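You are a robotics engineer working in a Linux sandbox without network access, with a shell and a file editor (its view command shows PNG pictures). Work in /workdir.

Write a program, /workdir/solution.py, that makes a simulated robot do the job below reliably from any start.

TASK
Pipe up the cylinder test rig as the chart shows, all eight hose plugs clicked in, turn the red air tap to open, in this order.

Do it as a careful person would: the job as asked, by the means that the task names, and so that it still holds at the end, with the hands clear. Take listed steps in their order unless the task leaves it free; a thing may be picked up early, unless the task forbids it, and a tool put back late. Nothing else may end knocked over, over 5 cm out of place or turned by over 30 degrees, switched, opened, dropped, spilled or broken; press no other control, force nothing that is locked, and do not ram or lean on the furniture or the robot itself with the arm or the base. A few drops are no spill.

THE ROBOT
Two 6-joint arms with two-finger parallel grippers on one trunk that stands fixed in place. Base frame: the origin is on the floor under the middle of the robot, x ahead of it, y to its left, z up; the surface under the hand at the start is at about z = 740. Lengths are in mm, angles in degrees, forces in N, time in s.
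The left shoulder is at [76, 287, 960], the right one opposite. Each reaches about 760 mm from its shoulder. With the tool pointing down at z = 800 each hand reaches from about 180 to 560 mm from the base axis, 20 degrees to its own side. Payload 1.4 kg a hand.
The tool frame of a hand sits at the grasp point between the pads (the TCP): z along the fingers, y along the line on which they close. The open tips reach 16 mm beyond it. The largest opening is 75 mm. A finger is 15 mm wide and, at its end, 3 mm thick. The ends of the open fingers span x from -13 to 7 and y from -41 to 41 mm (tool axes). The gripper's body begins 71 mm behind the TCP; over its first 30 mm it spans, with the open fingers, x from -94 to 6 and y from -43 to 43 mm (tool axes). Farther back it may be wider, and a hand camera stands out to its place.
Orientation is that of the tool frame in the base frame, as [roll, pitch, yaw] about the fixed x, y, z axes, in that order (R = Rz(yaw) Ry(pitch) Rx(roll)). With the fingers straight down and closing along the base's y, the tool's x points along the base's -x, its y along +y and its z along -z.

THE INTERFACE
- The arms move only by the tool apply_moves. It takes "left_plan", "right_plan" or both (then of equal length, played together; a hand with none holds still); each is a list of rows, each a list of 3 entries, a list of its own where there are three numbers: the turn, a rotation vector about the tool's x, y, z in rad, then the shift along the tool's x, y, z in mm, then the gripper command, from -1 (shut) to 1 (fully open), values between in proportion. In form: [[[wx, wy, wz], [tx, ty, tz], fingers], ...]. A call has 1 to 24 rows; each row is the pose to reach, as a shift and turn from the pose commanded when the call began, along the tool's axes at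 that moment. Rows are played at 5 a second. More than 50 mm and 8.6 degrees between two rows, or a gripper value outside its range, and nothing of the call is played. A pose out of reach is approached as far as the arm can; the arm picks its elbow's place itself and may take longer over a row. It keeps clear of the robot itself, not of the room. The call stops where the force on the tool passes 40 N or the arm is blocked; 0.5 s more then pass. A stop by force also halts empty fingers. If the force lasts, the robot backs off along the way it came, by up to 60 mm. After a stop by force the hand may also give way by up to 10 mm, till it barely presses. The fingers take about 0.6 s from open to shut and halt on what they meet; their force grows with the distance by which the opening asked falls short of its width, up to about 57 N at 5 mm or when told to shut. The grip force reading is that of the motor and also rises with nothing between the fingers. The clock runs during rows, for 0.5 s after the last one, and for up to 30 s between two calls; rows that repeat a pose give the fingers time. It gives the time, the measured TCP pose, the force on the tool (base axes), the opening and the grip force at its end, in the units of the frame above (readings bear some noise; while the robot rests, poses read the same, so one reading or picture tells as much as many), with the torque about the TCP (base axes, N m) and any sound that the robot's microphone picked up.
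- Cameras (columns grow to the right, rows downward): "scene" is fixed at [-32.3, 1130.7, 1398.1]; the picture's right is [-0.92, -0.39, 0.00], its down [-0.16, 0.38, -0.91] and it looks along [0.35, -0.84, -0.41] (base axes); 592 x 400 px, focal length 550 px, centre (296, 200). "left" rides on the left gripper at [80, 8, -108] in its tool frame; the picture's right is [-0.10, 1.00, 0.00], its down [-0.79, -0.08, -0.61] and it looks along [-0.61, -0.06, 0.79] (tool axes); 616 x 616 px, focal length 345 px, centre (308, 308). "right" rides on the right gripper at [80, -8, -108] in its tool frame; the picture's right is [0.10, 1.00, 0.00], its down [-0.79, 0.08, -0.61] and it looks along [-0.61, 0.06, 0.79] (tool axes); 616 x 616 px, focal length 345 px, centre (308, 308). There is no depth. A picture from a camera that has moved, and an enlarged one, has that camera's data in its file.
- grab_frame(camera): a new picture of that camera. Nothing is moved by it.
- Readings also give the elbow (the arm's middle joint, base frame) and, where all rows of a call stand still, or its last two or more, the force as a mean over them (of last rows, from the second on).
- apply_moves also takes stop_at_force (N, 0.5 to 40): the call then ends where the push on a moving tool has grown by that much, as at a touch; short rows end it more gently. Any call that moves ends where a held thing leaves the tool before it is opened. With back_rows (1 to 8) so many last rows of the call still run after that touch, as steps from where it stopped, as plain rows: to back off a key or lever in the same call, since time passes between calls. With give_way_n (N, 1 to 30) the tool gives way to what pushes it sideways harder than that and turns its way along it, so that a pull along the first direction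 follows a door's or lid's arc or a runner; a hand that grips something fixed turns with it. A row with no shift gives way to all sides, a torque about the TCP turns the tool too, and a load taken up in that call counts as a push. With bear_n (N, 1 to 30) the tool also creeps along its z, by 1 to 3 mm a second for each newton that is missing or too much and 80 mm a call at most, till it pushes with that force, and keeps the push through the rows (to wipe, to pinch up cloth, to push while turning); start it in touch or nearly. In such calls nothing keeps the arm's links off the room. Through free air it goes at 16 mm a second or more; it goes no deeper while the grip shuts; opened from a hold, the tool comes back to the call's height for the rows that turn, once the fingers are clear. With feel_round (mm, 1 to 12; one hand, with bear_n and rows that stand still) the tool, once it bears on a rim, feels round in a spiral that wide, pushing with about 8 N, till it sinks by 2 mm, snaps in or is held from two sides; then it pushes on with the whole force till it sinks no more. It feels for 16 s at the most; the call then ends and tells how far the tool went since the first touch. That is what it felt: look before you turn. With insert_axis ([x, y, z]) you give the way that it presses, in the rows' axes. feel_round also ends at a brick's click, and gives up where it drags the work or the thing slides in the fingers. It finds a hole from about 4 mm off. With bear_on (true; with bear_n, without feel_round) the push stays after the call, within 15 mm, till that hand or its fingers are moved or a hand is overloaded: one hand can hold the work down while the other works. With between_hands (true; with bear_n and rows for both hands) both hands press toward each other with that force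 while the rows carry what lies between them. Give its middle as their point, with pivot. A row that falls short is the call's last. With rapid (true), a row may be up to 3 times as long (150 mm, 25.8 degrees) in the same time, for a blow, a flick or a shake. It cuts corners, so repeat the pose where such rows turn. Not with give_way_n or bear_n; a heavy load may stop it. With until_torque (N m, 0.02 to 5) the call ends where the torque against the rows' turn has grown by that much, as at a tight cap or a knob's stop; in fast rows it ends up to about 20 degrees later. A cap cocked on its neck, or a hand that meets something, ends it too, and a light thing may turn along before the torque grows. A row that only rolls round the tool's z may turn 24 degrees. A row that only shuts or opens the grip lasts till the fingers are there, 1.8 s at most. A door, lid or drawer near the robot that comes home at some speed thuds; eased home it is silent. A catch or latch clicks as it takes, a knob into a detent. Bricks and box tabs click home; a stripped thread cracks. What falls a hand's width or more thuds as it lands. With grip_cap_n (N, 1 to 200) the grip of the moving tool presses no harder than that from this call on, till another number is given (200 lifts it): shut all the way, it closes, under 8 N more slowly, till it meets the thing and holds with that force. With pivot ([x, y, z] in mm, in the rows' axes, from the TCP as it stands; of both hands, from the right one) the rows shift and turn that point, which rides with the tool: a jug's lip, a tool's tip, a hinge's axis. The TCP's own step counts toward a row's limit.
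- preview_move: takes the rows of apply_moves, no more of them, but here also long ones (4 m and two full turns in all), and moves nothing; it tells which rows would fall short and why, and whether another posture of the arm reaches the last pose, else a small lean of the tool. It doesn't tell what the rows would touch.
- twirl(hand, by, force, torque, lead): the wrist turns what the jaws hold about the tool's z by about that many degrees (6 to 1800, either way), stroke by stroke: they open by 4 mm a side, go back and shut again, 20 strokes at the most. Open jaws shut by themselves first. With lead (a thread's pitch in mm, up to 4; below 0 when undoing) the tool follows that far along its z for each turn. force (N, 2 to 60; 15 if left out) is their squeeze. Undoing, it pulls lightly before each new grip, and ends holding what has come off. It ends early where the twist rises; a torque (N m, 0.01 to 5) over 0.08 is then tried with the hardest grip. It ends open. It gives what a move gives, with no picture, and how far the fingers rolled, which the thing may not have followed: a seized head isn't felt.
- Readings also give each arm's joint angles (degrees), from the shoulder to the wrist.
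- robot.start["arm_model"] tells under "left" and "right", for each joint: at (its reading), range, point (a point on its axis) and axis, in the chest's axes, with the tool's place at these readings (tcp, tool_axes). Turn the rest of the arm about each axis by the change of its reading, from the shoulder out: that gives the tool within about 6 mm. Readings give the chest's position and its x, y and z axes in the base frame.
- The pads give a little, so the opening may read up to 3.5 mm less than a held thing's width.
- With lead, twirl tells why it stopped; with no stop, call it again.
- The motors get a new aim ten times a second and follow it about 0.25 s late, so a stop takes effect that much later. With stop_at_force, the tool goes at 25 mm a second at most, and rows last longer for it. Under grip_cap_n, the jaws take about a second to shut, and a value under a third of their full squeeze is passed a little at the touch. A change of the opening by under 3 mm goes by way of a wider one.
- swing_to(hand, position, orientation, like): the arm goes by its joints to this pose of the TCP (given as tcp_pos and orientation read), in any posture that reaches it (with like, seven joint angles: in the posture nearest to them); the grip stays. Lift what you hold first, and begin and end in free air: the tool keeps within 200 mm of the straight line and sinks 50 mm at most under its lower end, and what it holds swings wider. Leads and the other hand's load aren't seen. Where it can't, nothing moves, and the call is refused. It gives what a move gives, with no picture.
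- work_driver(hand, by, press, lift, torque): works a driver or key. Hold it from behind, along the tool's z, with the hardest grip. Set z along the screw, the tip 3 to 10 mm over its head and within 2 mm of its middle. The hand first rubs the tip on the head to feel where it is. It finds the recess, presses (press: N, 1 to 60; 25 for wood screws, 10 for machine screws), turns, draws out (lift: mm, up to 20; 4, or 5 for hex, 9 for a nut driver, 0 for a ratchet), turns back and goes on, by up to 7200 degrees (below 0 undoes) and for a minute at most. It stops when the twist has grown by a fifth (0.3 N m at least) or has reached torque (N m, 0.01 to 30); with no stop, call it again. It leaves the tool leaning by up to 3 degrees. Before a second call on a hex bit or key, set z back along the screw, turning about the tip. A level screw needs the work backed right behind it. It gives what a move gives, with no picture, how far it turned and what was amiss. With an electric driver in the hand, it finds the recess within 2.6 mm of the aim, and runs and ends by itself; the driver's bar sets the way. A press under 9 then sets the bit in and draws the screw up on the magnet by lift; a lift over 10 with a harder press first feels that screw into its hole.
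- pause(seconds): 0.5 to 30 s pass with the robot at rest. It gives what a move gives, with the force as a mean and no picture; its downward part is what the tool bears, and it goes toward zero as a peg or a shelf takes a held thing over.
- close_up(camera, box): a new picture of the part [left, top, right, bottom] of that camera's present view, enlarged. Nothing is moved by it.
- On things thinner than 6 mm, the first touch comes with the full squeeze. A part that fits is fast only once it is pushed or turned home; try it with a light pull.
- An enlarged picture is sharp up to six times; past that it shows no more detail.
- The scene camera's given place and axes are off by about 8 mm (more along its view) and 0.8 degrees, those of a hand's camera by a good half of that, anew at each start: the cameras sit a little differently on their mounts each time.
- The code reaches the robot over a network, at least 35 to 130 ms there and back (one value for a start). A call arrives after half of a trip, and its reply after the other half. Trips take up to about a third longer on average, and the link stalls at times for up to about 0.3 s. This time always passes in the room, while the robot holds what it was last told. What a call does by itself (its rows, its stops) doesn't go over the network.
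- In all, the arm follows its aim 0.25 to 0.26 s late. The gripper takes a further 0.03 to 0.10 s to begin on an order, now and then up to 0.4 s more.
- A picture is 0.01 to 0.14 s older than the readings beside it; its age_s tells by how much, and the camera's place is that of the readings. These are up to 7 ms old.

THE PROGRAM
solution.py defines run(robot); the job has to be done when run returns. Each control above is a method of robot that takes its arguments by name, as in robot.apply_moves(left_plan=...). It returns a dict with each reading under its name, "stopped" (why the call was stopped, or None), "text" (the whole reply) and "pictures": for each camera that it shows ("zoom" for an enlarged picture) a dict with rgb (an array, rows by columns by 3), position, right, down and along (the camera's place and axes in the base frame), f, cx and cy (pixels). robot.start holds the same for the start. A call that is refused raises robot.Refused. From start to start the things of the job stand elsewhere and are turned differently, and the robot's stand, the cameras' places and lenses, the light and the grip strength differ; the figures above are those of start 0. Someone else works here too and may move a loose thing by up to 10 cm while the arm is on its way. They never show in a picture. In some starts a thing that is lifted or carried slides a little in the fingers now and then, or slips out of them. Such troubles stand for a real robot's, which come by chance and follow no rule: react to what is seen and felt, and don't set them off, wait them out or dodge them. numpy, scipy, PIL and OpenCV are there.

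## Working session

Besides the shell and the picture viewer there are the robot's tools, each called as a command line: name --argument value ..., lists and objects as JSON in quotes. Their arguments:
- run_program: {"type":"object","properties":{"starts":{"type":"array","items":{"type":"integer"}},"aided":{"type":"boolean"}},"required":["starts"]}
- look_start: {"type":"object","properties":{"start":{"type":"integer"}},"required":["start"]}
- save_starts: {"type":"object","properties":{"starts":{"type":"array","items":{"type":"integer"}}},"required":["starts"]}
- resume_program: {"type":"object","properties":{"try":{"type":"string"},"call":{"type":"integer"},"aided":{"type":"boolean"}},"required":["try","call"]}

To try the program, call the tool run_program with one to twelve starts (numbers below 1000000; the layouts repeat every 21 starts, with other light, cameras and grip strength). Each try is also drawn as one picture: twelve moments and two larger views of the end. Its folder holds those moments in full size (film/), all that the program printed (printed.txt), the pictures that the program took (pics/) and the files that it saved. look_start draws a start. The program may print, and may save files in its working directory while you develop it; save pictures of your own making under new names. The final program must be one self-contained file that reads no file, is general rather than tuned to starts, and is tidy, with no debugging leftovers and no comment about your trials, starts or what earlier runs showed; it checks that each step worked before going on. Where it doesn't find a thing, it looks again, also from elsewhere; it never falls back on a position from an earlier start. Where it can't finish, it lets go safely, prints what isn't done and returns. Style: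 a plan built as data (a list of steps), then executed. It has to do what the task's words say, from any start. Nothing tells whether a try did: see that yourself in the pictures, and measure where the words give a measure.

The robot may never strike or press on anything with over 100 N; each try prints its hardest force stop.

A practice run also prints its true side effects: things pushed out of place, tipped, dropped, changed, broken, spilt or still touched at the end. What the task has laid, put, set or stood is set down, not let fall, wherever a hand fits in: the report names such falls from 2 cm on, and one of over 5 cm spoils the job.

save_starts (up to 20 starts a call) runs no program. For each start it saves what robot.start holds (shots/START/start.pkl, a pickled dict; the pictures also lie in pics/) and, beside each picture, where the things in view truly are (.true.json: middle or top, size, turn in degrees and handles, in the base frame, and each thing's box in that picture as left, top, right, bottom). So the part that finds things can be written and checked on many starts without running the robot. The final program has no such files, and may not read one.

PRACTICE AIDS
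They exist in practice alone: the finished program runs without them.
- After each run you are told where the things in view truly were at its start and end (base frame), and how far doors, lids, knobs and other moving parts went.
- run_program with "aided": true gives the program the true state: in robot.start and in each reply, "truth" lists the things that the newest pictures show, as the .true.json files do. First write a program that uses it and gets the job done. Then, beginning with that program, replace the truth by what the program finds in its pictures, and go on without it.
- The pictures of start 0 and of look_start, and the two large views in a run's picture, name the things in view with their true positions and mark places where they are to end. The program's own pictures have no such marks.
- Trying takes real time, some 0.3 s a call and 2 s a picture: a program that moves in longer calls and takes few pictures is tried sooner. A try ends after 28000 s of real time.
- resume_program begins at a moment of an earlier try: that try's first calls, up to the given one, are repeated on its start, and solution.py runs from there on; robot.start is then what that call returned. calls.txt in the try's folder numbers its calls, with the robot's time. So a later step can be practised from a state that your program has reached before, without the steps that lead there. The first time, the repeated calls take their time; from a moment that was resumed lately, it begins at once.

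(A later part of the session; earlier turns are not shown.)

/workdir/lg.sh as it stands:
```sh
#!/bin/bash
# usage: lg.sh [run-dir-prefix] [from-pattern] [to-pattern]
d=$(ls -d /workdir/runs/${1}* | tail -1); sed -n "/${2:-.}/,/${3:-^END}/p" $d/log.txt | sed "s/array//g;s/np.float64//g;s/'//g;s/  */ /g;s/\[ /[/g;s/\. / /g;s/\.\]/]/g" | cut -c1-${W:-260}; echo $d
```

```bash
cd /workdir && cat src/e_room.py src/h_plan.py
```

```text
# ---------------------------------------------------------------- keeping clear

def arch(one, other):
    """Balls around a hose whose plugs stand upright with their middles at two places."""
    a, b, t = one + PLUG_REAR * UP, other + PLUG_REAR * UP, np.linspace(0, 1, 15)[:, None]
    height = 1.86 * np.sqrt(max(HOSE_LENGTH ** 2 - (b - a) @ (b - a), 0))
    line = a + (b - a) * t * t * (3 - 2 * t) + height * t * (1 - t) * UP
    return np.c_[line, 6 + 16 * np.sin(np.pi * t)]


class Room:
    """What a hand keeps clear of: hard things, and the hoses that stand on the rig."""

    # Table, the rig's plate, tap, the tray and its parts, the neighbouring table.
    BOXES = np.r_[RIG.blocks, [[-280, -900, 600, 400, 900, TABLE_Z],
                               [-190, -34, 700, 25, 263, PLATE_Z], [-26, -26, 780, 26, 26, 809],
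                               [-225, -490, 700, 45, -305, 755], [-200, -470, 700, 30, -335, 795],
                               [-400, 525, 600, 400, 900, 800]]]

    def __init__(self):
        self.seated, self.hoses = [], {}

    def hard_gap(self, balls):
        plugs = [np.r_[socket(port) - [8, 8, 0], socket(port) + [8, 8, 33]] for port in self.seated]
        chart = np.maximum((balls[:, :3] - [50, 0, TABLE_Z]) @ [-0.82, 0, 0.57],
                           np.abs(balls[:, 1] - 117) - 220)
        return min(box_gap(balls, np.vstack([self.BOXES] + plugs)), (chart - balls[:, 3]).min())

    def soft_gap(self, balls):
        hoses = [arch(*ends) for ends in self.hoses.values()]
        return ball_gap(balls, np.vstack([[0, 0, 0, 0]] + hoses))

    def allows(self, hand, p, R, opening, gap=2.0):
        """Whether the gripper fits in at a pose and the arm reaches it."""
        return (self.hard_gap(placed(gripper_balls(hand.sign, opening), p, R)) > gap
                and hand.joints(p, R, hand.home, margin=2) is not None)

    def is_free(self, hand, p, R):
        """Whether the arm reaches a pose and the gripper is well clear of everything there."""
        return (self.soft_gap(placed(gripper_balls(hand.sign, hand.opening), p, R)) > 22
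                and self.allows(hand, p, R, hand.opening, gap=20))

    def shortfall(self, hand, way, trailing):
        """By how much a way passes nearer to things than it should."""
        if min(map(hand.body_gap, way[1:])) < min(hand.body_gap(way[0]), 0):
            return np.inf
        shape, poses = gripper_balls(hand.sign, hand.opening), [hand.pose(q) for q in way]
        if hand.held:
            shape = np.r_[shape, np.c_[hand.held.at(np.array([-20.0, -5, 10])), [7, 8, 8]]]
        gaps = []
        for p, R in poses:
            balls = placed(shape, p, R)
            if trailing:
                hanging = p + np.outer((20, 45, 75), -UP) + 52 * trailing * R[:, 1]
                hanging[:, 2] = np.maximum(hanging[:, 2], TABLE_Z + 40)
                balls = np.r_[balls, np.c_[hanging, [12] * 3]]
            gaps.append((self.hard_gap(balls), self.soft_gap(balls)))
        gaps, wanted = np.array(gaps), 20
        for end in (0, -1):
            away = np.array([[np.linalg.norm(p - poses[end][0])] for p, _ in poses])
            wanted = np.minimum(wanted, gaps[end] - 2 + 0.25 * away)
        return np.maximum(wanted - gaps, 0).max(0) @ [1, 0.25]


def ways(hand, goal):
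    """Ways to the joint readings of a goal: straight, and over higher or nearer corners."""
    def exits(q):
        p, R = hand.pose(q)
        shifts = (60 * UP, 130 * UP, 200 * UP, 60 * UP - 70 * EX, 150 * UP - 70 * EX)
        lines = [[]] + [hand.line(p + shift, R, begin=q) for shift in shifts]
        return [[q] + line for line in lines if line is not None]
    for out, into in itertools.product(exits(hand.q), exits(goal)):
        for corners in ([out[-1], into[-1]], [out[-1], hand.stance(300, 200, 1050, 20), into[-1]]):
            across = [q for a, b in zip(corners, corners[1:]) for q in hand.sweep(b, begin=a)]
            yield out + across + into[-2::-1]


def travel(hand, p, R, trailing=0):
    """Goes to a pose by a clear way; a hose's other end may hang on the trailing side."""
    goal = hand.joints(p, R, hand.home)
    if goal is None:
        raise Setback(f"the {hand.side} hand can't reach there")
    least, best = 15, None
    for way in sorted(ways(hand, goal), key=len):
        shortfall = ROOM.shortfall(hand, way, trailing)
        if shortfall < least - 0.5:
            least, best = shortfall, way
        if least < 0.5:
            break
    if best is None:
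        raise Setback(f"the {hand.side} hand has no clear way")
    hand.slack = (hand.slack + hand.PLAY) / 2
    hand.follow(best[1:])
    if not hand.held:
        hand.command = hand.q + hand.trend * hand.slack


ROOM = Room()
# ---------------------------------------------------------------- the plan

class Hose(NamedTuple):
    """A line of the chart, and how the hand goes about it."""
    colour: str
    cylinder: str
    valve: str
    trailing: int           # the free end hangs to the hand's left (1) or right (-1)
    open_spot: tuple        # where the free end stands clear on the rig's plate
    look_yaw: int           # the heading from which it is best seen there
    grip_yaws: tuple        # the headings from which it is taken, in order of choice
    detour: tuple = ()      # corners that keep its hose off the fingers and earlier hoses


LEFT_BLUE = Hose("blue", "A", "2", -1, (-124, 212), -20, (-65, -50, -80, -35, -20, -5))
LEFT_YELLOW = Hose("yellow", "B", "1", 1, (-117, 177), 0, (38, 28, 15, 0, -15, -27),
                   ((-125, 225, 890), (-80, 285, 900)))
RIGHT_YELLOW = Hose("yellow", "D", "3", -1, (-98, 64), 75, (60, 68, 52, 75, 45, 90),
                    ((-90, -30, 860), (-30, 15, 870), (-10, 70, 865)))
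RIGHT_BLUE = Hose("blue", "C", "4", -1, (-96, -15), 70, (60, 68, 52, 75, 45, 90),
                  ((-85, -100, 860), (-20, -55, 870), (-5, 10, 875)))

PLAN = [
    ("make room", "right", park),
    ("find the rig", "left", get_bearings),
    ("blue hose into A", "left", first_plug, LEFT_BLUE),
    ("blue hose into 2", "left", second_plug, LEFT_BLUE),
    ("yellow hose into B", "left", first_plug, LEFT_YELLOW),
    ("yellow hose into 1", "left", second_plug, LEFT_YELLOW),
    ("make room", "left", park),
    ("find the rig", "right", get_bearings),
    ("yellow hose into D", "right", first_plug, RIGHT_YELLOW),
    ("yellow hose into 3", "right", second_plug, RIGHT_YELLOW),
    ("blue hose into C", "right", first_plug, RIGHT_BLUE),
    ("blue hose into 4", "right", second_plug, RIGHT_BLUE),
    ("check the plugs", "right", check_plugs),
    ("open the air tap", "right", open_tap),
    ("take the hand clear", "right", park),
]
ATTEMPTS, ROUNDS = 6, 2


def carry_out(hand, name, action, details):
    """Tries a step till it has worked; tells whether it has."""
    for attempt in range(ATTEMPTS):
        try:
            action(hand, attempt, *details)
            return True
        except (Setback, hand.robot.Refused, np.linalg.LinAlgError) as setback:
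            print(f"{name}: {setback}")
            let_go(hand)
    return False


def run(robot):
    """Goes through the plan, and once more if a step fails: steps that are done do nothing."""
    hands = {side: Hand(robot, side) for side in ("left", "right")}
    for _ in range(ROUNDS):
        for number, (name, side, action, *details) in enumerate(PLAN):
            if not carry_out(hands[side], name, action, details):
                if hands[side].fingertips:
                    carry_out(hands[side], "check the plugs", check_plugs, ())
                carry_out(hands[side], "take the hand clear", park, ())
                break
        else:
            print("The rig is piped up and the tap is open.")
            return
    print("Not done:", "; ".join(step[0] for step in PLAN[number:]))
```

```bash
cd /workdir && cat src/d_hand.py src/f_grip.py
```

```text
# ---------------------------------------------------------------- a hand and its camera

class Setback(Exception):
    """A step didn't work out as planned."""


def picture_axes(picture):
    return turn(turn_vector(np.array([picture[k] for k in ("right", "down", "along")]).T))


def find_fingertips(pictures):
    """The pixels of both open fingertips: the dark that stays while the background moves."""
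    grey = np.max([blur(rgb.max(2), 0.6) for rgb in pictures], 0)[220:360, 160:460]
    grey = cv2.resize(grey, None, fx=4, fy=4, interpolation=cv2.INTER_CUBIC)
    dark = grey < 0.6 * np.percentile(grey, 8) + 0.4 * np.median(grey[:100])
    dark = cv2.morphologyEx(dark.astype(np.uint8), cv2.MORPH_OPEN, np.ones((5, 5)))
    count, labels, stats, _ = cv2.connectedComponentsWithStats(dark)
    tips = []
    for k in sorted(range(1, count), key=lambda k: -stats[k, cv2.CC_STAT_AREA])[:2]:
        top = stats[k, cv2.CC_STAT_TOP]
        column = np.nonzero(labels[top:top + 20] == k)[1].mean()
        tips.append(((column + 0.5) / 4 + 159.5, top / 4 + 219.5))
    return np.array(sorted(tips))


@lru_cache
def gripper_balls(sign, opening):
    """Balls (x, y, z, radius) in the tool's frame that stand for the gripper and its camera."""
    fingers = []
    for z in (16, 8, -2, -10, -17, -26, -34, -38, -42, -46, -50, -55):
        back = np.interp(z, (-55, -34, -17, -2, 8, 16), (-98, -46, -32, -21, -11, -4))
        thick = 2 + 0.35 * (16 - z)
        rim = [(x, y) for x in (6, back) for y in np.linspace(1, thick, 2 + int(thick / 15))]
        rim += [(x, thick) for x in np.arange(back + 15, 0, 15 if z > -35 else 40)]
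        fingers += [(x, side * (opening / 2 + y), z, 1) for x, y in rim for side in (-1, 1)]
    body = [(x, y, -76, 10) for x in range(-91, 0, 22) for y in range(-36, 37, 24)]
    wrist = [(-44, 0, z, 31) for z in range(-110, -200, -25)] + [(-44, 0, -230, 55)]
    camera = [(x, 0, -124, 6) for x in range(0, 70, 15)] + [(86, 8 * sign, -120, 18)]
    return np.array(fingers + body + wrist + camera, float)


def placed(balls, p, R):
    return np.c_[p + balls[:, :3] @ R.T, balls[:, 3]]


def box_gap(balls, boxes):
    """The least gap between balls and boxes (given by two corners), below 0 where they meet."""
    X = balls[:, None, :3]
    out = np.maximum(boxes[:, :3] - X, X - boxes[:, 3:])
    gaps = np.linalg.norm(np.maximum(out, 0), axis=2) + np.minimum(out.max(2), 0)
    return (gaps - balls[:, 3:]).min()


def ball_gap(balls, others):
    return (cdist(balls[:, :3], others[:, :3]) - balls[:, 3:] - others[:, 3]).min()


class Hand:
    """An arm, moved in the rig's frame. Its errors are learned from pictures of the rig."""

    # Joint offsets, turn and shift of the shoulder, turn and shift of the camera.
    DOUBT = np.r_[[2.5] * 6, np.radians([1, 1, 5]), 300, 300, 6, np.radians([0.5] * 3), [4] * 3]
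    # How far each joint trails its command, and over how long a way that builds up (degrees).
    PLAY = np.array([0.22, 0.55, 0.28, 0.27, 0.27, 0.22])
    ONSET = np.array([0.22, 0.14, 0.12, 0.4, 0.35, 0.25])
    # How stiffly each joint holds its command, in N m per radian.
    STIFFNESS = np.array([80.0, 80, 80, 10, 10, 10])
    # The most by which each gives under the weight and the pull of a hose (degrees).
    GIVE = np.array([2.0, 2.5, 2.5, 3.5, 3.5, 3.5])
    # The robot's own stand and shoulders, in its base frame.
    BODY = np.array([[-300, -450, 800, 152, 450, 850], [0, 255, 800, 112, 330, 985],
                     [0, -330, 800, 112, -255, 985]])

    def __init__(self, robot, side):
        start = robot.start
        self.robot, self.side, self.sign = robot, side, 1 if side == "left" else -1
        self.chain = Chain(start["arm_model"][side], np.array(start["chest position"]))
        self.read(start)
        self.command, self.trend, self.slack, self.grip = self.q, np.zeros(6), self.PLAY, 1.0
        p, R = self.chain.pose(self.q)
        picture = start["pictures"][side]
        self.mount = R.T @ picture_axes(picture), R.T @ (picture["position"] - p)
        self.errors, self.sightings, self.fingertips = np.zeros(18), [], None
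        self.gains, self.held, self.trail, self.missed = np.ones(3), None, [], []
        self.home = np.array([20.0 * self.sign, 20, 85, 50, 90, 0])

    def read(self, reply):
        value = lambda name: np.array(reply[f"{self.side}_{name}"], float)
        R = Rotation.from_euler("xyz", value("orientation"), degrees=True).as_matrix()
        self.q = self.chain.solve(value("tcp_pos"), R, value("joint angles")[self.chain.used])[0]
        self.opening, self.force, self.reply = float(value("opening")), value("force"), reply

    # What the joint readings mean.

    def pose(self, q=None, errors=None):
        errors = self.errors if errors is None else errors
        p, R = self.chain.pose((self.q if q is None else q) + errors[:6])
        base, shoulder = turn(errors[6:9]), self.chain.points[0]
        return base @ (p - shoulder) + shoulder + errors[9:12], base @ R

    def limits(self, margin):
        """The joints' ranges. A joint that is truly farther on than it reads stops earlier."""
        offsets = 1.5 * self.errors[:6]
        return (self.chain.low + margin - np.minimum(offsets, 0),
                self.chain.high - margin - np.maximum(offsets, 0))

    def joints(self, p, R, near=None, margin=1.0):
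        """The joint readings at which the tool has a pose, or None if it can't have it."""
        base, shoulder = turn(self.errors[6:9]), self.chain.points[0]
        q, miss = self.chain.solve(base.T @ (p - shoulder - self.errors[9:12]) + shoulder,
                                   base.T @ R, self.q if near is None else near,
                                   self.limits(margin), self.errors[:6])
        return q if miss < 0.5 and self.body_gap(q) > margin - 2 else None

    def body_gap(self, q):
        """How much nearer to the robot's body the gripper may come than at these readings."""
        return box_gap(placed(gripper_balls(self.sign, 45), *self.chain.pose(q)), self.BODY) - 16

    def stance(self, ahead, aside, height, lean):
        """The joint readings for a place before the robot, so far to the hand's own side."""
        place = np.array([ahead, self.sign * aside, height], float)
        return self.chain.solve(place, attitude(0, lean), self.home, self.limits(3))[0]

    def camera_on_tool(self, errors=None):
        errors = self.errors if errors is None else errors
        return turn(errors[12:15]) @ self.mount[0], self.mount[1] + errors[15:]

    def camera(self, q=None, errors=None):
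        (p, R), (axes, place) = self.pose(q, errors), self.camera_on_tool(errors)
        return R @ axes, p + R @ place

    def misfit(self, sighting, errors=None):
        q, R, t, weight = sighting
        axes, place = self.camera(q, errors)
        return weight @ np.r_[cv2.Rodrigues(axes @ R.T)[0][:, 0], place - t]

    def learn(self):
        """Fits the errors to the sightings of the rig and the fingertips, leaving out strays."""
        def misses(scaled):
            errors = scaled * self.DOUBT
            parts = [scaled] + [self.misfit(sighting, errors) for sighting in self.sightings]
            if self.fingertips:
                picture, half, seen = self.fingertips
                tips = np.array([[5.6, -half, 16], [5.6, half, 16]])
                off = View(picture, *self.camera_on_tool(errors)).pixels(tips) - seen
                parts += [off.mean(0) / 0.6, (off[1] - off[0]) / [1.5, 0.6]]
            return np.concatenate(parts)
        fit = least_squares(misses, self.errors / self.DOUBT, loss="soft_l1", f_scale=2,
                            max_nfev=12, ftol=1e-3)
        self.errors = fit.x * self.DOUBT
        misfits = [np.linalg.norm(self.misfit(sighting)) for sighting in self.sightings]
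        if len(misfits) > 3 and max(misfits) > 12:
            del self.sightings[np.argmax(misfits)]
            self.learn()

    # Looking.

    def look(self):
        """A new picture, taken at rest. Where it shows the rig, the hand learns from it."""
        for _ in range(6):
            before = self.q
            self.read(self.robot.pause(seconds=0.5))
            if np.abs(self.q - before).max() < 0.3:
                break
        picture = self.robot.grab_frame(camera=self.side)["pictures"][self.side]
        view = View(picture, *self.camera())
        fitted, agreeing, information = RIG.fit(view, NEAR_REACHES, 0.4, 2.5)
        known = self.fingertips and agreeing >= 60
        if not known:
            fitted, agreeing, information = RIG.search(view, 5, 10)
        if known or agreeing > 130:
            self.gains = RIG.white(fitted) if agreeing > 130 else self.gains
            self.sight(fitted, information)
            view.R, view.t = self.camera()
        view.rgb = view.rgb * self.gains.astype(np.float32)
        return view

    def sight(self, view, information):
        doubt = np.linalg.inv(information + 1e-6 * np.eye(6))
        doubt += np.diag([np.radians(0.12) ** 2] * 3 + [0.5 ** 2] * 3)
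        weight = np.linalg.inv(np.linalg.cholesky(doubt))
        self.sightings = self.sightings[:8] + self.sightings[8:][-16:]
        self.sightings.append((self.q, view.R, view.t, weight))
        self.learn()

    def zoom(self, view, X, size):
        """An enlarged part of the present view, so many mm wide around a point."""
        half = int(np.clip(size / 2 * view.f / view.depth(X), 52, 300))
        u, v = (int(c) for c in np.clip(view.pixels(X), half, len(view.rgb) - half))
        reply = self.robot.close_up(camera=self.side, box=[u - half, v - half, u + half, v + half])
        near = View(reply["pictures"]["zoom"], view.R, view.t)
        near.rgb = near.rgb * self.gains.astype(np.float32)
        return near

    # Moving.

    def play(self, commands):
        """Plays joint commands as rows; tells whether all of them ran."""
        ends = [self.command] + [np.clip(q, self.chain.low, self.chain.high) for q in commands]
        commands = [q for a, b in zip(ends, ends[1:]) for q in self.sweep(b, 40, a)]
        for first in range(0, len(commands), 24):
            batch = commands[first:first + 24]
            p0, R0 = self.chain.pose(self.command)
            rows = [[turn_vector(R0.T @ R).tolist(), (R0.T @ (p - p0)).tolist(), self.grip]
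                    for p, R in map(self.chain.pose, batch)]
            try:
                self.read(self.robot.apply_moves(**{f"{self.side}_plan": rows}))
            except self.robot.Refused as refusal:
                raise Setback(f"a move was refused: {refusal}")
            self.command = batch[-1]
            if self.reply["stopped"] or "out of reach" in self.reply["text"]:
                self.command, self.trend = self.q, np.zeros(6)
                return False
        return True

    def lead(self):
        """By how much the commands lead the joints to bear the load, apart from their play."""
        return np.clip(self.command - self.q - self.trend * self.slack, -self.GIVE, self.GIVE)

    def follow(self, way, rest=1):
        """Goes through joint readings, taking up each joint's play where it turns back."""
        lead, before, commands = self.lead(), self.q, []
        for q in way:
            change = np.where(np.abs(q - before) > 0.03, q - before, 0)
            self.trend, before = np.clip(self.trend + change / self.ONSET, -1, 1), q
            commands.append(q + lead + self.trend * self.slack)
        self.trail += way if self.held else []
        if not self.play(commands + commands[-1:] * rest):
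            raise Setback(self.reply["stopped"] or f"the {self.side} hand fell short")
        if self.held and not self.has_plug():
            raise Setback(f"the {self.held.colour} plug has slipped out of the fingers")

    def line(self, p, R, step=30.0, begin=None):
        """Joint readings along a straight way to a pose, or None if it leaves the reach."""
        q = self.q if begin is None else begin
        p0, R0 = self.pose(q)
        by = turn_vector(R0.T @ R)
        count = int(apart(p0, R0, p, R) / step) + 1
        way = []
        for part in np.arange(1, count + 1) / count:
            q = self.joints(p0 + part * (p - p0), R0 @ turn(part * by), q)
            if q is None:
                return None
            way.append(q)
        return way

    def sweep(self, goal, step=30.0, begin=None):
        """Joint readings along the way on which all joints turn evenly to the goal."""
        q = self.q if begin is None else begin
        pieces = 1 + int(np.abs(goal - q).max() / 10)
        poses = [self.chain.pose(q + part * (goal - q)) for part in np.linspace(0, 1, pieces + 1)]
        longest = max(apart(*a, *b) for a, b in zip(poses, poses[1:]))
        count = int(pieces * longest / step) + 1
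        return [q + part * (goal - q) for part in np.arange(1, count + 1) / count]

    def move(self, p, R=None, step=30.0):
        way = self.line(p, self.pose()[1] if R is None else R, step)
        if way is None:
            raise Setback(f"the {self.side} hand can't reach there")
        self.follow(way)

    def settle(self, p, R, within=0.8, tries=4):
        """Nudges the tool till it reads a pose closely, and learns the joints' play there."""
        goal = self.joints(p, R)
        for _ in range(0 if goal is None else tries):
            (now, axes), trend = self.pose(), self.trend
            off = np.linalg.norm(p - now) + 40 * np.linalg.norm(turn_vector(R @ axes.T))
            if off < within + 0.4:
                break
            self.follow([self.q + 0.8 * (goal - self.q)])
            change = self.trend - trend
            self.slack = np.clip(self.slack - (self.q - goal) * change / (change ** 2 + 1.5),
                                 0.2 * self.PLAY, 1.6 * self.PLAY)

    def spring(self, point, force, torque=np.zeros(3)):
        """By how much the joints' commands must lead for a force at a point of the tool."""
        p, R, points, axes = self.chain.links(self.q + self.errors[:6])
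        moments = np.cross(axes, p + R @ point - points) @ force / 1000 + axes @ torque
        return np.degrees(moments / self.STIFFNESS)

    def relax(self):
        """Takes back whatever the hand presses or pulls with."""
        self.play([self.q] * 2)
        self.trend = np.zeros(6)

    def has_plug(self):
        return bool(self.held) and self.opening > ON_PLUG - 4

    def set_fingers(self, opening):
        grip = float(np.clip(opening / 37.5 - 1, -1, 1))
        if grip != self.grip:
            self.grip = grip
            self.play([self.command] * 3)


def viewpoint(hand, target, yaw, lean, distance, above=20):
    """The tool pose at which the camera sees a target so many degrees off its fingers' side."""
    R, angle = attitude(yaw, lean), np.radians(37.6 - above)
    way = np.array([-np.sin(angle), 0, np.cos(angle)])
    return target - R @ (distance * way + hand.mount[1]), R


def find_rig(hand):
    """Searches the table before the robot for the rig; tells whether it was found."""
    picture = hand.robot.grab_frame(camera=hand.side)["pictures"][hand.side]
    R, t = hand.camera(errors=np.zeros(18))
    best = None, 130, None
    for x, y in itertools.product((480, 580, 380), (-100, 0, -200, 100, -300)):
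        best = max(best, RIG.search(View(picture, R, t - [x, y, 0]), 2, 40), key=lambda fit: fit[1])
        if best[1] > 200:
            break
    if best[0] is None:
        return False
    hand.errors[9:11] = (best[0].t - t)[:2]
    hand.sight(best[0], best[2])
    return True
# ---------------------------------------------------------------- handling a plug

def heading(yaw):
    return np.array([np.cos(np.radians(yaw)), np.sin(np.radians(yaw)), 0])


def frame(axis, facing):
    side = unit(np.cross(axis, facing))
    return np.c_[axis, np.cross(side, axis), side]


def pose_for(held, middle, axis, facing):
    """The tool pose that gives a held plug a place and axis, the fingers facing one way."""
    R = frame(axis, facing) @ frame(held.axis, UP).T
    return middle - R @ held.middle, R


def over_socket(held, port, yaw, height, shift=0.0):
    """The tool pose with the held plug upright, its tip at a height over a socket."""
    return pose_for(held, socket(port) + (height - PLUG_TIP) * UP + shift, UP, heading(yaw))


def socket_yaw(hand, held, port):
    """The first heading from which the hand can put a held plug into a socket, if any."""
    return next((yaw for yaw in APPROACHES[port] if all(
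        ROOM.allows(hand, *over_socket(held, port, yaw, height), AROUND_PLUG)
        for height in (-SEAT_DEPTH, 30))), None)


class Grip(NamedTuple):
    """A way to take a plug."""
    held: Plug              # how the plug would lie in the fingers
    facing: np.ndarray      # the side of the plug toward which the fingers point
    p: np.ndarray           # the tool's place and axes at the grip
    R: np.ndarray
    way_in: np.ndarray      # from there to where the open fingers begin their approach
    opening: float = AROUND_PLUG


def fitting_grip(hand, plug, held, facing, gap=2.0):
    """That grip on a plug, if the fingers get there along their length or more from above."""
    p, R = pose_for(held, plug.middle, plug.axis, facing)
    if (ROOM.allows(hand, p, R, AROUND_PLUG, gap)
            and all(apart(p, R, *pose) > 15 for pose in hand.missed)):
        for back, up in ((45, 0), (27, 15), (20, 24)):
            way_in = up * UP - back * R[:, 2]
            if all(ROOM.allows(hand, p + part * way_in, R, AROUND_PLUG, gap) for part in (0.5, 1)):
                return Grip(held, facing, p, R, way_in)
    return None


def grips(hand, plug, facings, slants, depths=(11.5, 13, 14.5), rises=(0,), port=None):
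    """The ways to take a plug; with a port, only those in which it can be plugged in there.

    The slant is the angle from the fingers' direction to the plug's tip, the depth how far
    out along the fingers its axis lies, the rise how far behind its middle it is gripped.
    """
    facings = [facing for facing in facings if abs(facing @ plug.axis) < 0.8]
    for slant, rise, facing, depth in itertools.product(np.radians(slants), rises, facings, depths):
        axis = -np.array([np.sin(slant), 0, np.cos(slant)])
        held = Plug(plug.colour, [-2, 0, depth] - rise * axis, axis, spread([1.5, 0.4, 1.5], 2))
        grip = fitting_grip(hand, plug, held, facing)
        if grip and (port is None or socket_yaw(hand, held, port) is not None):
            yield grip


def between_neighbours(hand, plug, ways, plugs):
    """Those of the grips on a plug whose fingers, opened wide or little, miss the other plugs."""
    others = [np.c_[other.at(np.array([-22.0, -9, -3, 3, 13])), [3, 7.5, 7.5, 7.5, 6]]
              for other in plugs if np.linalg.norm(other.middle - plug.middle) > 10]
    others = np.vstack([[0, 0, 0, 0]] + others)
    for grip, opening in ((grip, opening) for grip in ways
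                          for opening in (AROUND_PLUG, CLOSE_TO_PLUG)):
        if ball_gap(placed(gripper_balls(hand.sign, opening), grip.p, grip.R), others) > 1.5:
            yield grip._replace(opening=opening)


def is_loose(view, plug):
    """Whether a plug in a view is another than those in the sockets."""
    ray = unit(plug.middle - view.t)
    return all(np.linalg.norm(np.cross(ray, seat(port) - view.t)) > 10 for port in ROOM.seated)


def loose_plugs(hand, view, prior, size, least=0.48):
    """The loose plugs that agree with a prior, in an enlarged part of the view."""
    near = hand.zoom(view, prior.middle, size)
    return [plug for plug in find_plugs(near, prior, near.depth(prior.middle))
            if plug.score > least and is_loose(view, plug)]


def lift(hand, height):
    """Raises the hand; far out, where the wrist can bend no more, it leans forward for that."""
    p, R = hand.pose()
    for lean in np.radians((0, 5, 10, 20, 30, 45)):
        way = hand.line(p + height * UP, R @ turn(-lean * EY), step=12 + height / 10)
        if way:
            return hand.follow(way)
    raise Setback(f"the {hand.side} hand can't rise there")


def last_look(hand, plug):
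    """Where a plug right before the fingers is now."""
    if RIG.hides(hand.camera()[1], plug.at(np.array([-14.0]))).any():
        return plug
    off, least = (3, 0.48) if plug.middle[2] > PLATE_Z + 10 else (7, 0.6)
    prior = Plug(plug.colour, plug.middle, plug.axis, spread([off, off, 1.5], [7, 7, 3]))
    plugs = loose_plugs(hand, hand.look(), prior, 110, least)
    if not plugs:
        raise Setback(f"the {plug.colour} plug is no longer where it was seen")
    return min(plugs, key=lambda other: np.linalg.norm(other.middle - plug.middle))


def take(hand, plug, choices):
    """Grips a plug in the first way that choices gives for it and lifts it, if there is one."""
    planned = next(choices(plug), None)
    if not planned:
        return False
    hand.set_fingers(planned.opening)
    travel(hand, planned.p + planned.way_in, planned.R)
    plug = last_look(hand, plug)
    grip = fitting_grip(hand, plug, planned.held, planned.facing, gap=0)
    if not grip:
        grip = next(choices(plug), None)
        if not grip:
            return False
        hand.set_fingers(grip.opening)
        travel(hand, grip.p + grip.way_in, grip.R)
    hand.move(grip.p + grip.way_in / 2, grip.R, step=15)
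    hand.settle(grip.p + grip.way_in / 2, grip.R, within=2)
    hand.move(grip.p, grip.R, step=7)
    hand.settle(grip.p, grip.R, within=1.2, tries=2)
    p, R = hand.pose()
    if (grip.p - p) @ R[:, 2] < 4:
        hand.set_fingers(0)
    if abs(hand.opening - ON_PLUG) > 2.5:
        hand.missed.append((grip.p, grip.R))
        raise Setback(f"the fingers don't get round the {plug.colour} plug")
    hand.missed = []
    found = plug.carried(-R.T @ p, R.T)
    hand.held = Plug(plug.colour, found.middle * [1, 0, 1], unit(found.axis * [1, 0, 1]),
                     grip.held.doubt)
    hand.trail = [hand.q]
    lift(hand, 30)
    return True


def carry_upright(hand, places, yaw=None):
    """Carries the held plug upright through places, turning the hand to a heading on the way."""
    facing = hand.pose()[1] @ frame(hand.held.axis, UP)[:, 1]
    final = facing if yaw is None else heading(yaw)
    for part, place in zip(np.linspace(0, 1, len(places)), places):
        hand.move(*pose_for(hand.held, np.array(place), UP, (1 - part) * facing + part * final),
                  step=20)


def look_at_held(hand):
    """Measures how the held plug lies in the fingers, where it may have slid or turned."""
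    held = hand.held
    view = hand.look()
    p, R = hand.pose()
    near = hand.zoom(view, p + R @ held.middle, 85)
    near.R, near.t = hand.camera_on_tool()
    prior = Plug(held.colour, held.middle * [1, 0, 1], held.axis,
                 spread([6, 0.8, 6], [22, 1.5, 22]))
    plugs = find_plugs(near, prior, near.depth(held.middle), gripped=True)
    if not plugs or plugs[0].score < 0.55:
        raise Setback(f"the {held.colour} plug doesn't sit well in the fingers")
    hand.held = plugs[0]


def press_in(hand, port):
    """Lowers the held plug and, if it finds the hole, presses it home; tells whether it holds."""
    tip, (p, R), above = hand.held.at(PLUG_TIP), hand.pose(), hand.q
    start, lead = p + R @ tip, hand.lead()

    def depth():
        now, axes = hand.pose()
        return SOCKET_Z - (now + axes @ tip)[2]

    def push(to, force):
        q = hand.joints(p + (SOCKET_Z - to - start[2]) * UP, R, margin=0)
        if q is None:
            raise Setback(f"socket {port} is out of reach")
        play = np.clip(3 * (q - above), -hand.slack, hand.slack)
        return q + lead + play + hand.spring(tip, -force * UP)

    def ease(command):
        hand.play([(hand.command + command) / 2, command])
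        return "snap" in str(hand.reply.get("heard"))

    hand.play([push(-1, 0), push(1, 0), push(3, 0), push(4, 2), push(4, 4), push(4, 4)])
    holds = False
    if 2.5 < depth() < 10:
        clicked = any(ease(push(min(depth() + 1, SEAT_DEPTH + 1), force))
                      for force in np.arange(7, 27, 2.4))
        ease(push(SEAT_DEPTH, 0))
        for force in (5,) if clicked else (5, 10, 15):
            ease(push(min(depth() - 2, SEAT_DEPTH - 3), -force))
        holds = depth() > SEAT_DEPTH - (5 if clicked else 8)
    ease(push(SEAT_DEPTH if holds else -6, 0))
    hand.trend = np.zeros(6)
    return holds


def plug_in(hand, port, hose):
    """Clicks the held plug, which is above a socket, into it and lets it go."""
    for ahead, aside in ((0, 0), (2.5, 0), (-2.5, 0), (0, 2.5), (0, -2.5), (5, 0), (-5, 0)):
        look_at_held(hand)
        yaw = socket_yaw(hand, hand.held, port)
        if yaw is None:
            raise Setback(f"the {hand.held.colour} plug has turned in the fingers")
        shift = ahead * heading(yaw) + aside * heading(yaw + 90)
        hand.move(*over_socket(hand.held, port, yaw, 12, shift), step=12)
        hand.move(*over_socket(hand.held, port, yaw, 4, shift), step=5)
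        hand.settle(*over_socket(hand.held, port, yaw, 4, shift), tries=6)
        if press_in(hand, port):
            ROOM.seated.append(port)
            ends = [seat(end) for end in (hose.cylinder, hose.valve) if end in ROOM.seated]
            free_end = socket(port) + 54 * heading(yaw + 84 * hose.trailing) - 19 * UP
            ROOM.hoses[hose] = (ends + [free_end])[:2]
            return release(hand, -heading(yaw) + 0.5 * UP)
        hand.move(*over_socket(hand.held, port, yaw, 25), step=10)
    raise Setback(f"the {hand.held.colour} plug doesn't click into {port}")


def release(hand, away):
    """Opens the fingers and draws them off the plug."""
    hand.held = None
    hand.set_fingers(AROUND_PLUG)
    p, R = hand.pose()
    for distance in (30, 70):
        way = hand.line(p + distance * unit(away), R, step=15)
        if way:
            hand.follow(way, rest=0)


def let_go(hand):
    """Frees the fingers. A plug that they still hold is first taken back the way it came."""
    try:
        hand.relax()
        if hand.has_plug():
            here = np.abs(np.array(hand.trail) - hand.q).max(1).argmin()
            hand.follow(hand.trail[here::-1])
    except Setback as setback:
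        print(f"putting the plug back: {setback}")
    try:
        gap = ROOM.hard_gap(placed(gripper_balls(hand.sign, 0), *hand.pose()))
        if hand.grip == -1 or hand.sightings and gap < 15:
            release(hand, 0.3 * UP - hand.pose()[1][:, 2])
    except Setback as setback:
        print(f"letting go: {setback}")
```

```bash
cd /workdir && W=200 ./lg.sh 042_start47 0 60 | grep -v -E 'heldfit|^ travel|settle|heard' | head -60; cat dev/x3.py; cat dev/dbg.py | head -150
```

```text
STEP park right #0 t0
STEP find the rig left #1 t2
PRINT find the rig: the rig is seen too poorly
 let_go at #12 t21 [-184.3 160 868.9][-28 50 -1] F[3 -2 -1] op75.1 grip 1.0 missed []
STEP tube left #24 t41
 survey #30 open True covered False False [[-202.5 289.8 747.7] az2 t88 s0.64 d[-0.5 -0.2 -0.3] Ty92t90, [-203.7 343.5 747.4] az2 t88 s0.62 d[0.3 -0.5 -0.6] Ty92t90] other [([-208., 465]), ([-203., 41
 lift 200 #36 t67 [-59.8 340.3 760.2][-73 0 1] F[-5 2 0] op4.9
 released #43 t80 [-77.3 351.5 830.2][-80 12 1] F[1 -1 -2] op26.7
 by tube True #43 t80 [-77.3 351.5 830.2][-80 12 1] F[1 -1 -2] op26.7
STEP tube left #43 t80
 survey #50 open False covered False False [[-225.3 485.2 749.3] az-31 t89 s0.78 d[-0.3 -0.8 1.3] Ty59t90, [-218 502 748] az-17 t90 s0.55 d[-3 2 2] Ty79t89] other [([-199., 418]), ([-213., 313])]
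 lift 200 #56 t108 [-93 424.7 759.6][37 -0 0] F[-2 1 3] op4.3
 released #63 t124 [-72.9 470.3 830.9][-80 10 1] F[2 -0 -1] op27.0
 by tube True #63 t124 [-72.9 470.3 830.9][-80 10 1] F[2 -0 -1] op27.0
 survey #82 open False covered False False [[-218.2 430.9 748.8] az-11 t84 s0.82 d[0.8 -1.1 -0.2] Ty-101t85] other [([-210., 406]), ([-213., 312])]
STEP park left #82 t169
STEP find the rig right #83 t176
STEP tube right #100 t205
 survey #106 open True covered False False [[-141.4 -201.3 747.9] az-3 t89 s0.75 d[-3.4 -1.3 -0.1] Ty87t90, [-144.4 -255 747.9] az-2 t89 s0.69 d[-3.4 -1 -0.1] Ty87t90] other [([-163., -124]), ([-144.,
 lift 200 #112 t234 [-6.8 -250.6 757.7][64 0 -0] F[6 1 2] op4.6
PRINT tube: the right hand cant rise there
 let_go at #112 t234 [-6.8 -250.6 757.7][64 0 -0] F[6 1 2] op4.6 grip -1.0 missed []
 released #116 t239 [2.1 -251.9 847.4][64 1 -3] F[-10 2 -1] op26.4
 survey #123 open True covered False False [[-143.4 -196.4 748.2] az-2 t88 s0.81 d[-2.4 -0.4 0.2] Ty88t90, [-142.5 -267 747.3] az2 t88 s0.66 d[0.5 -1 -0.7] Ty92t90] other [([-143., -72]), ([-162., -12
 lift 200 #129 t270 [1.9 -222.6 757.2][83 -0 -0] F[-1 0 2] op4.6
PRINT tube: the right hand cant rise there
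 let_go at #129 t270 [1.9 -222.6 757.2][83 -0 -0] F[-1 0 2] op4.6 grip -1.0 missed []
 released #133 t275 [5.8 -223.8 834 ][83 -0 -1] F[11 -2 -2] op26.7
STEP tube right #133 t275
 lower #138 set() 3.7
 lower #142 {yellow, blue} 3.6
 survey #142 open True covered True True [[-144.1 -70.7 747.7] az-19 t88 s0.84 d[0.9 -0.7 -0.3] Ty71t90, [-166.9 -122 748 ] az-19 t88 s0.81 d[-2.9 -2 0 ] Ty71t90] other [([-144., -266]), ([-125., -149
 lift 200 #148 t308 [-17.3 -153.3 757.9][66 0 -0] F[-2 0 1] op4.6
 released #155 t321 [-65.9 -109.6 831.4][80 10 -1] F[-2 -0 -1] op26.7
 by tube True #155 t321 [-65.9 -109.6 831.4][80 10 -1] F[-2 -0 -1] op26.7
 lower #160 set() 4.8
 lower #164 set() 5.0
 survey #164 open True covered False False [[-211.9 -142.7 747.7] az6 t88 s0.86 d[1.1 -0.7 -0.3] Ty96t90, [-207.2 -46.5 747.8] az-11 t89 s0.85 d[0.8 -0.5 -0.2] Ty79t90] other [([-127., -153]), ([-143.
END 164 335.8
/workdir/runs/042_start47
def run(robot):
    robot=Spy(robot); H={s:Hand(robot,s) for s in('left','right')}
    def bytube(h,attempt,colour):
        if attempt<2: shift_by_tube(h,*survey(h,colour))
    try:
        for me,him in(('left','right'),('right','left')):
            h=H[me]; carry_out(H[him],'park',park,()); carry_out(h,'find the rig',get_bearings,())
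            for colour in COLOURS: carry_out(h,'tube',bytube,(colour,))
            survey(h,'yellow')
    except Exception: log(traceback.format_exc()); raise
    finally: dump(); log('END',robot.n,robot.t)
# ---- dev helpers
import pickle, time, traceback, functools
np.set_printoptions(precision=1,suppress=True,linewidth=250)
LOGF=open('log.txt','w'); REC=[]; HANDS={}; SNAP={}
def angle_between(a, b): return np.degrees(np.arccos(np.clip(unit(a) @ unit(b), -1, 1)))
def log(*a): print(*a,file=LOGF,flush=True)
_print=print
def print(*a,**k):
    _print(*a,**k)
    if 'file' not in k: log('PRINT',*a)
class Spy:
    def __init__(s,r):
        s.r=r; s.start=r.start; s.Refused=r.Refused; s.n=0; s.truth=r.start.get('truth',[]); s.t=0
        tap=[t for t in s.truth if 'tap' in t['name']]; s.off=np.array(tap[0]['pivot'][:2]+[0.]) if tap else None
    def __getattr__(s,name):
        f=getattr(s.r,name)
        def call(**kw):
            rep=f(**kw); s.n+=1; s.t=rep.get('time_s',s.t)
            if 'truth' in rep: s.truth=rep['truth']
            extra={k:v for k,v in rep.items() if not k.startswith(('left_','right_','chest','left joints','right joints','taken','stops so far','stopped')) and 'times; it has' not in k and k not in('text','pictures','truth','time_s')}
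            if extra or rep.get('stopped'): log('   #',s.n,name,'STOP:' if rep.get('stopped') else '',rep.get('stopped') or '',extra)
            if 'out of reach' in rep.get('text',''): log('   #',s.n,'TEXT',rep['text'][:400])
            return rep
        return call
def yl(R):
    z=R[:,2]; y=R[:,1]; yaw=np.degrees(np.arctan2(-y[0],y[1])); f=np.array([np.cos(np.radians(yaw)),np.sin(np.radians(yaw)),0])
    return np.array([yaw,np.degrees(np.arctan2(z@f,-z[2])),np.degrees(np.arcsin(y[2]))])
def at(h): p,R=h.pose(); return f'#{h.robot.n} t{h.robot.t:.0f} {p}{yl(R).round()} F{h.force.round()} op{h.opening}'
def true_plug(robot,colour,near):
    ts=[t for t in robot.truth if 'plug' in t['name'] and colour in t['name']]
    if not ts or robot.off is None: return None
    t=min(ts,key=lambda t:np.linalg.norm(np.array(t['centre'])-robot.off-near)); t['c']=np.array(t['centre'])-robot.off; return t
def vs(robot,pl):
    t=true_plug(robot,pl.colour,pl.middle)
    s=f'{pl.at(-4.5)} az{np.degrees(np.arctan2(pl.axis[1],pl.axis[0])):.0f} t{angle_between(pl.axis,UP):.0f} s{pl.score:.2f}'
    return s+(f" d{pl.at(-4.5)-t['c']} Ty{t['yaw']:.0f}t{t['tilt']}" if t else '')
def hs(pl): return f'{pl.middle} a{np.degrees(np.arctan2(-pl.axis[0],-pl.axis[2])):.1f} b{np.degrees(np.arcsin(pl.axis[1])):.1f}'
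def scene(robot,box=(120,100,470,400)): return robot.close_up(camera='scene',box=list(box))
def wrap(name,after=None,before=None,cls=None):
    f=getattr(cls,name) if cls else globals()[name]
    @functools.wraps(f)
    def g(*a,**k):
        pre=before(*a,**k) if before else None
        r=f(*a,**k)
        if after: after(r,pre,*a,**k)
        return r
    if cls: setattr(cls,name,g)
    else: globals()[name]=g
wrap('travel',lambda r,pre,h,p,R,*a:log('  travel',at(h),'cpu%.1f'%(time.process_time()-pre)),lambda *a:time.process_time())
wrap('loose_plugs',lambda r,pre,h,v,pr,sz,*a,**k:log('   loose',f'#{h.robot.n}',[vs(h.robot,p) for p in r]))
wrap('survey',lambda r,pre,h,*a:log(' survey',f'#{h.robot.n}','open',lies_open(r[0].plugs),'covered',r[0].covered,r[1].covered,[vs(h.robot,p) for p in r[0].plugs],'other',[p.middle[:2].round() for p in r[1].plugs]))
wrap('take',lambda r,pre,h,*a:log(' took',at(h),hs(h.held)) if r else log(' no grip'))
wrap('let_go',None,lambda h:log(' let_go at',at(h),'grip',h.grip,'missed',[m[0] for m in h.missed]))
wrap('shift_by_tube',lambda r,pre,h,*a:log(' by tube',r,at(h)))
wrap('lift',None,lambda h,z:log('  lift',z,at(h)) if z>150 else None)
wrap('lower_tubes',lambda r,pre,v,sd,pl,sc:log('   lower',f'#{list(HANDS.values())[0].robot.n}',r,round(sc,1)))
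wrap('lay_down',lambda r,pre,h,*a:log(' laid'))
wrap('check_plugs',lambda r,pre,h,*a:log(' checked',ROOM.seated))
wrap('release',lambda r,pre,h,*a:log(' released',at(h)))
wrap('tap_angle',lambda r,pre,h,*a:log(' tap',r,[t.get('now') for t in h.robot.truth if 'tap' in t['name']]))
wrap('socket_yaw',lambda r,pre,*a:None)
LAST={}; VIEWS=[]
def _fp(r,pre,view,prior,dist,gripped=False):
    if not gripped and view.f>400: VIEWS.append(dict(n=list(HANDS.values())[0].robot.n,R=view.R,t=view.t,gains=[h.gains for h in HANDS.values()],prior=(prior.colour,prior.middle,prior.axis,prior.doubt),truth=[t for t in list(HANDS.values())[0].robot.truth if 'plug' in t['name']],off=list(HANDS.values())[0].robot.off))
    if gripped:
        LAST['held']=r; REC.append(dict(n=list(HANDS.values())[0].robot.n,picture={k:v for k,v in view.picture.items()},rgb=view.rgb.clip(0,255).astype(np.uint8),R=view.R,t=view.t,prior=(prior.colour,prior.middle,prior.axis)))
        REC[-1]['picture'].pop('rgb'); log('   heldfit',[hs(p)+f' s{p.score:.2f}' for p in r])
wrap('find_plugs',_fp)
def _lh(r,pre,h):
    p,R=h.pose(); log('  held',at(h),hs(h.held),'|',vs(h.robot,h.held.carried(p,R)))
    t=true_plug(h.robot,h.held.colour,p)
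    if t: REC[-1]['true']=(R.T@(t['c']-p),t['tilt'],R.T@UP)
wrap('look_at_held',_lh)
PR={}
def _pb(h,port): PR['on']=port; PR['l']=[]; PR['tip']=h.held.at(PLUG_TIP); p,R=h.pose(); PR['l'].append(f'{p+R@PR["tip"]-socket(port)}')
def _pa(r,pre,h,port): PR['on']=None; log('  press',port,r,*PR['l'])
wrap('press_in',_pa,_pb)
def _pl(r,pre,h,c):
    if PR.get('on'): p,R=h.pose(); w=p+R@PR['tip']-socket(PR['on']); PR['l'].append(f'({w[0]:.0f},{w[1]:.0f},{w[2]:.1f}|{h.force[2]:.0f})')
wrap('play',_pl,cls=Hand)
_settle=Hand.settle; SET=[]
def settle(h,p,R,within=.8,tries=4):
    e=[]
    for _ in range(tries):
        e.append(h.pose()[0]-p); n=h.robot.n; q0,t0,c0,g=h.q,h.trend,h.command,h.joints(p,R); _settle(h,p,R,within,1)
        if h.robot.n==n: break
        SET.append((h.side,n,q0,g,h.q,t0,h.trend,c0,h.command))
    else: e.append(h.pose()[0]-p)
    if len(e)>3: log('    settle',*e)
Hand.settle=settle
_init=Hand.__init__
def init(h,robot,side): _init(h,robot,side); HANDS[side]=h
Hand.__init__=init
def snapshot(robot):
    st={s:{k:v for k,v in h.__dict__.items() if k not in('robot','reply','chain','held','fingertips')} for s,h in HANDS.items()}
    for s,h in HANDS.items():
        if h.fingertips: st[s]['fingertips']=({k:(v if k!='rgb' else v[:1,:1]) for k,v in h.fingertips[0].items()},)+h.fingertips[1:]
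    import copy
    SNAP[robot.n]=copy.deepcopy((st,list(ROOM.seated),{tuple(k):v for k,v in ROOM.hoses.items()},robot.off,{k:robot.start[k] for k in('arm_model','chest position')}))
_co=carry_out
def carry_out(h,name,action,details):
    log('STEP',name,h.side,f'#{h.robot.n} t{h.robot.t:.0f}'); snapshot(h.robot); r=_co(h,name,action,details)
    if SCENES and action in(first_plug,second_plug): scene(h.robot,(200,130,420,330))
    return r
SCENES=False
_run=run
def dump(): pickle.dump(SET,open('set.pkl','wb')); pickle.dump(VIEWS,open('views.pkl','wb')); pickle.dump(SNAP,open('snap.pkl','wb'))
def run(robot):
    robot=Spy(robot)
    try: _run(robot)
    except Exception: log(traceback.format_exc()); raise
    finally: dump(); log('END',robot.n,robot.t)
def revive(robot,run,n):
    st,seated,hoses,off,start=pickle.load(open(f'/workdir/runs/{run}/snap.pkl','rb'))[n]
    robot=Spy(robot); robot.off=off; robot.n=n; rep=robot.pause(seconds=.5); S=pickle.load(open('/workdir/shots/0/start.pkl','rb')); robot.start={**S,**start}
    for s in st: h=Hand(robot,s); h.__dict__.update(st[s]); h.read(rep)
    ROOM.seated=seated
    for k,v in hoses.items(): ROOM.hoses[[h for h in globals().values() if isinstance(h,Hose) and h.cylinder==k[1]][0]]=v
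    return robot
def resume(robot,run,n,first,last=99):
    robot=revive(robot,run,n)
    try:
        for name,side,action,*details in PLAN[first:last]:
            if not carry_out(HANDS[side],name,action,details): break
    except Exception: log(traceback.format_exc()); raise
    finally: dump(); log('END',robot.n,robot.t)
```

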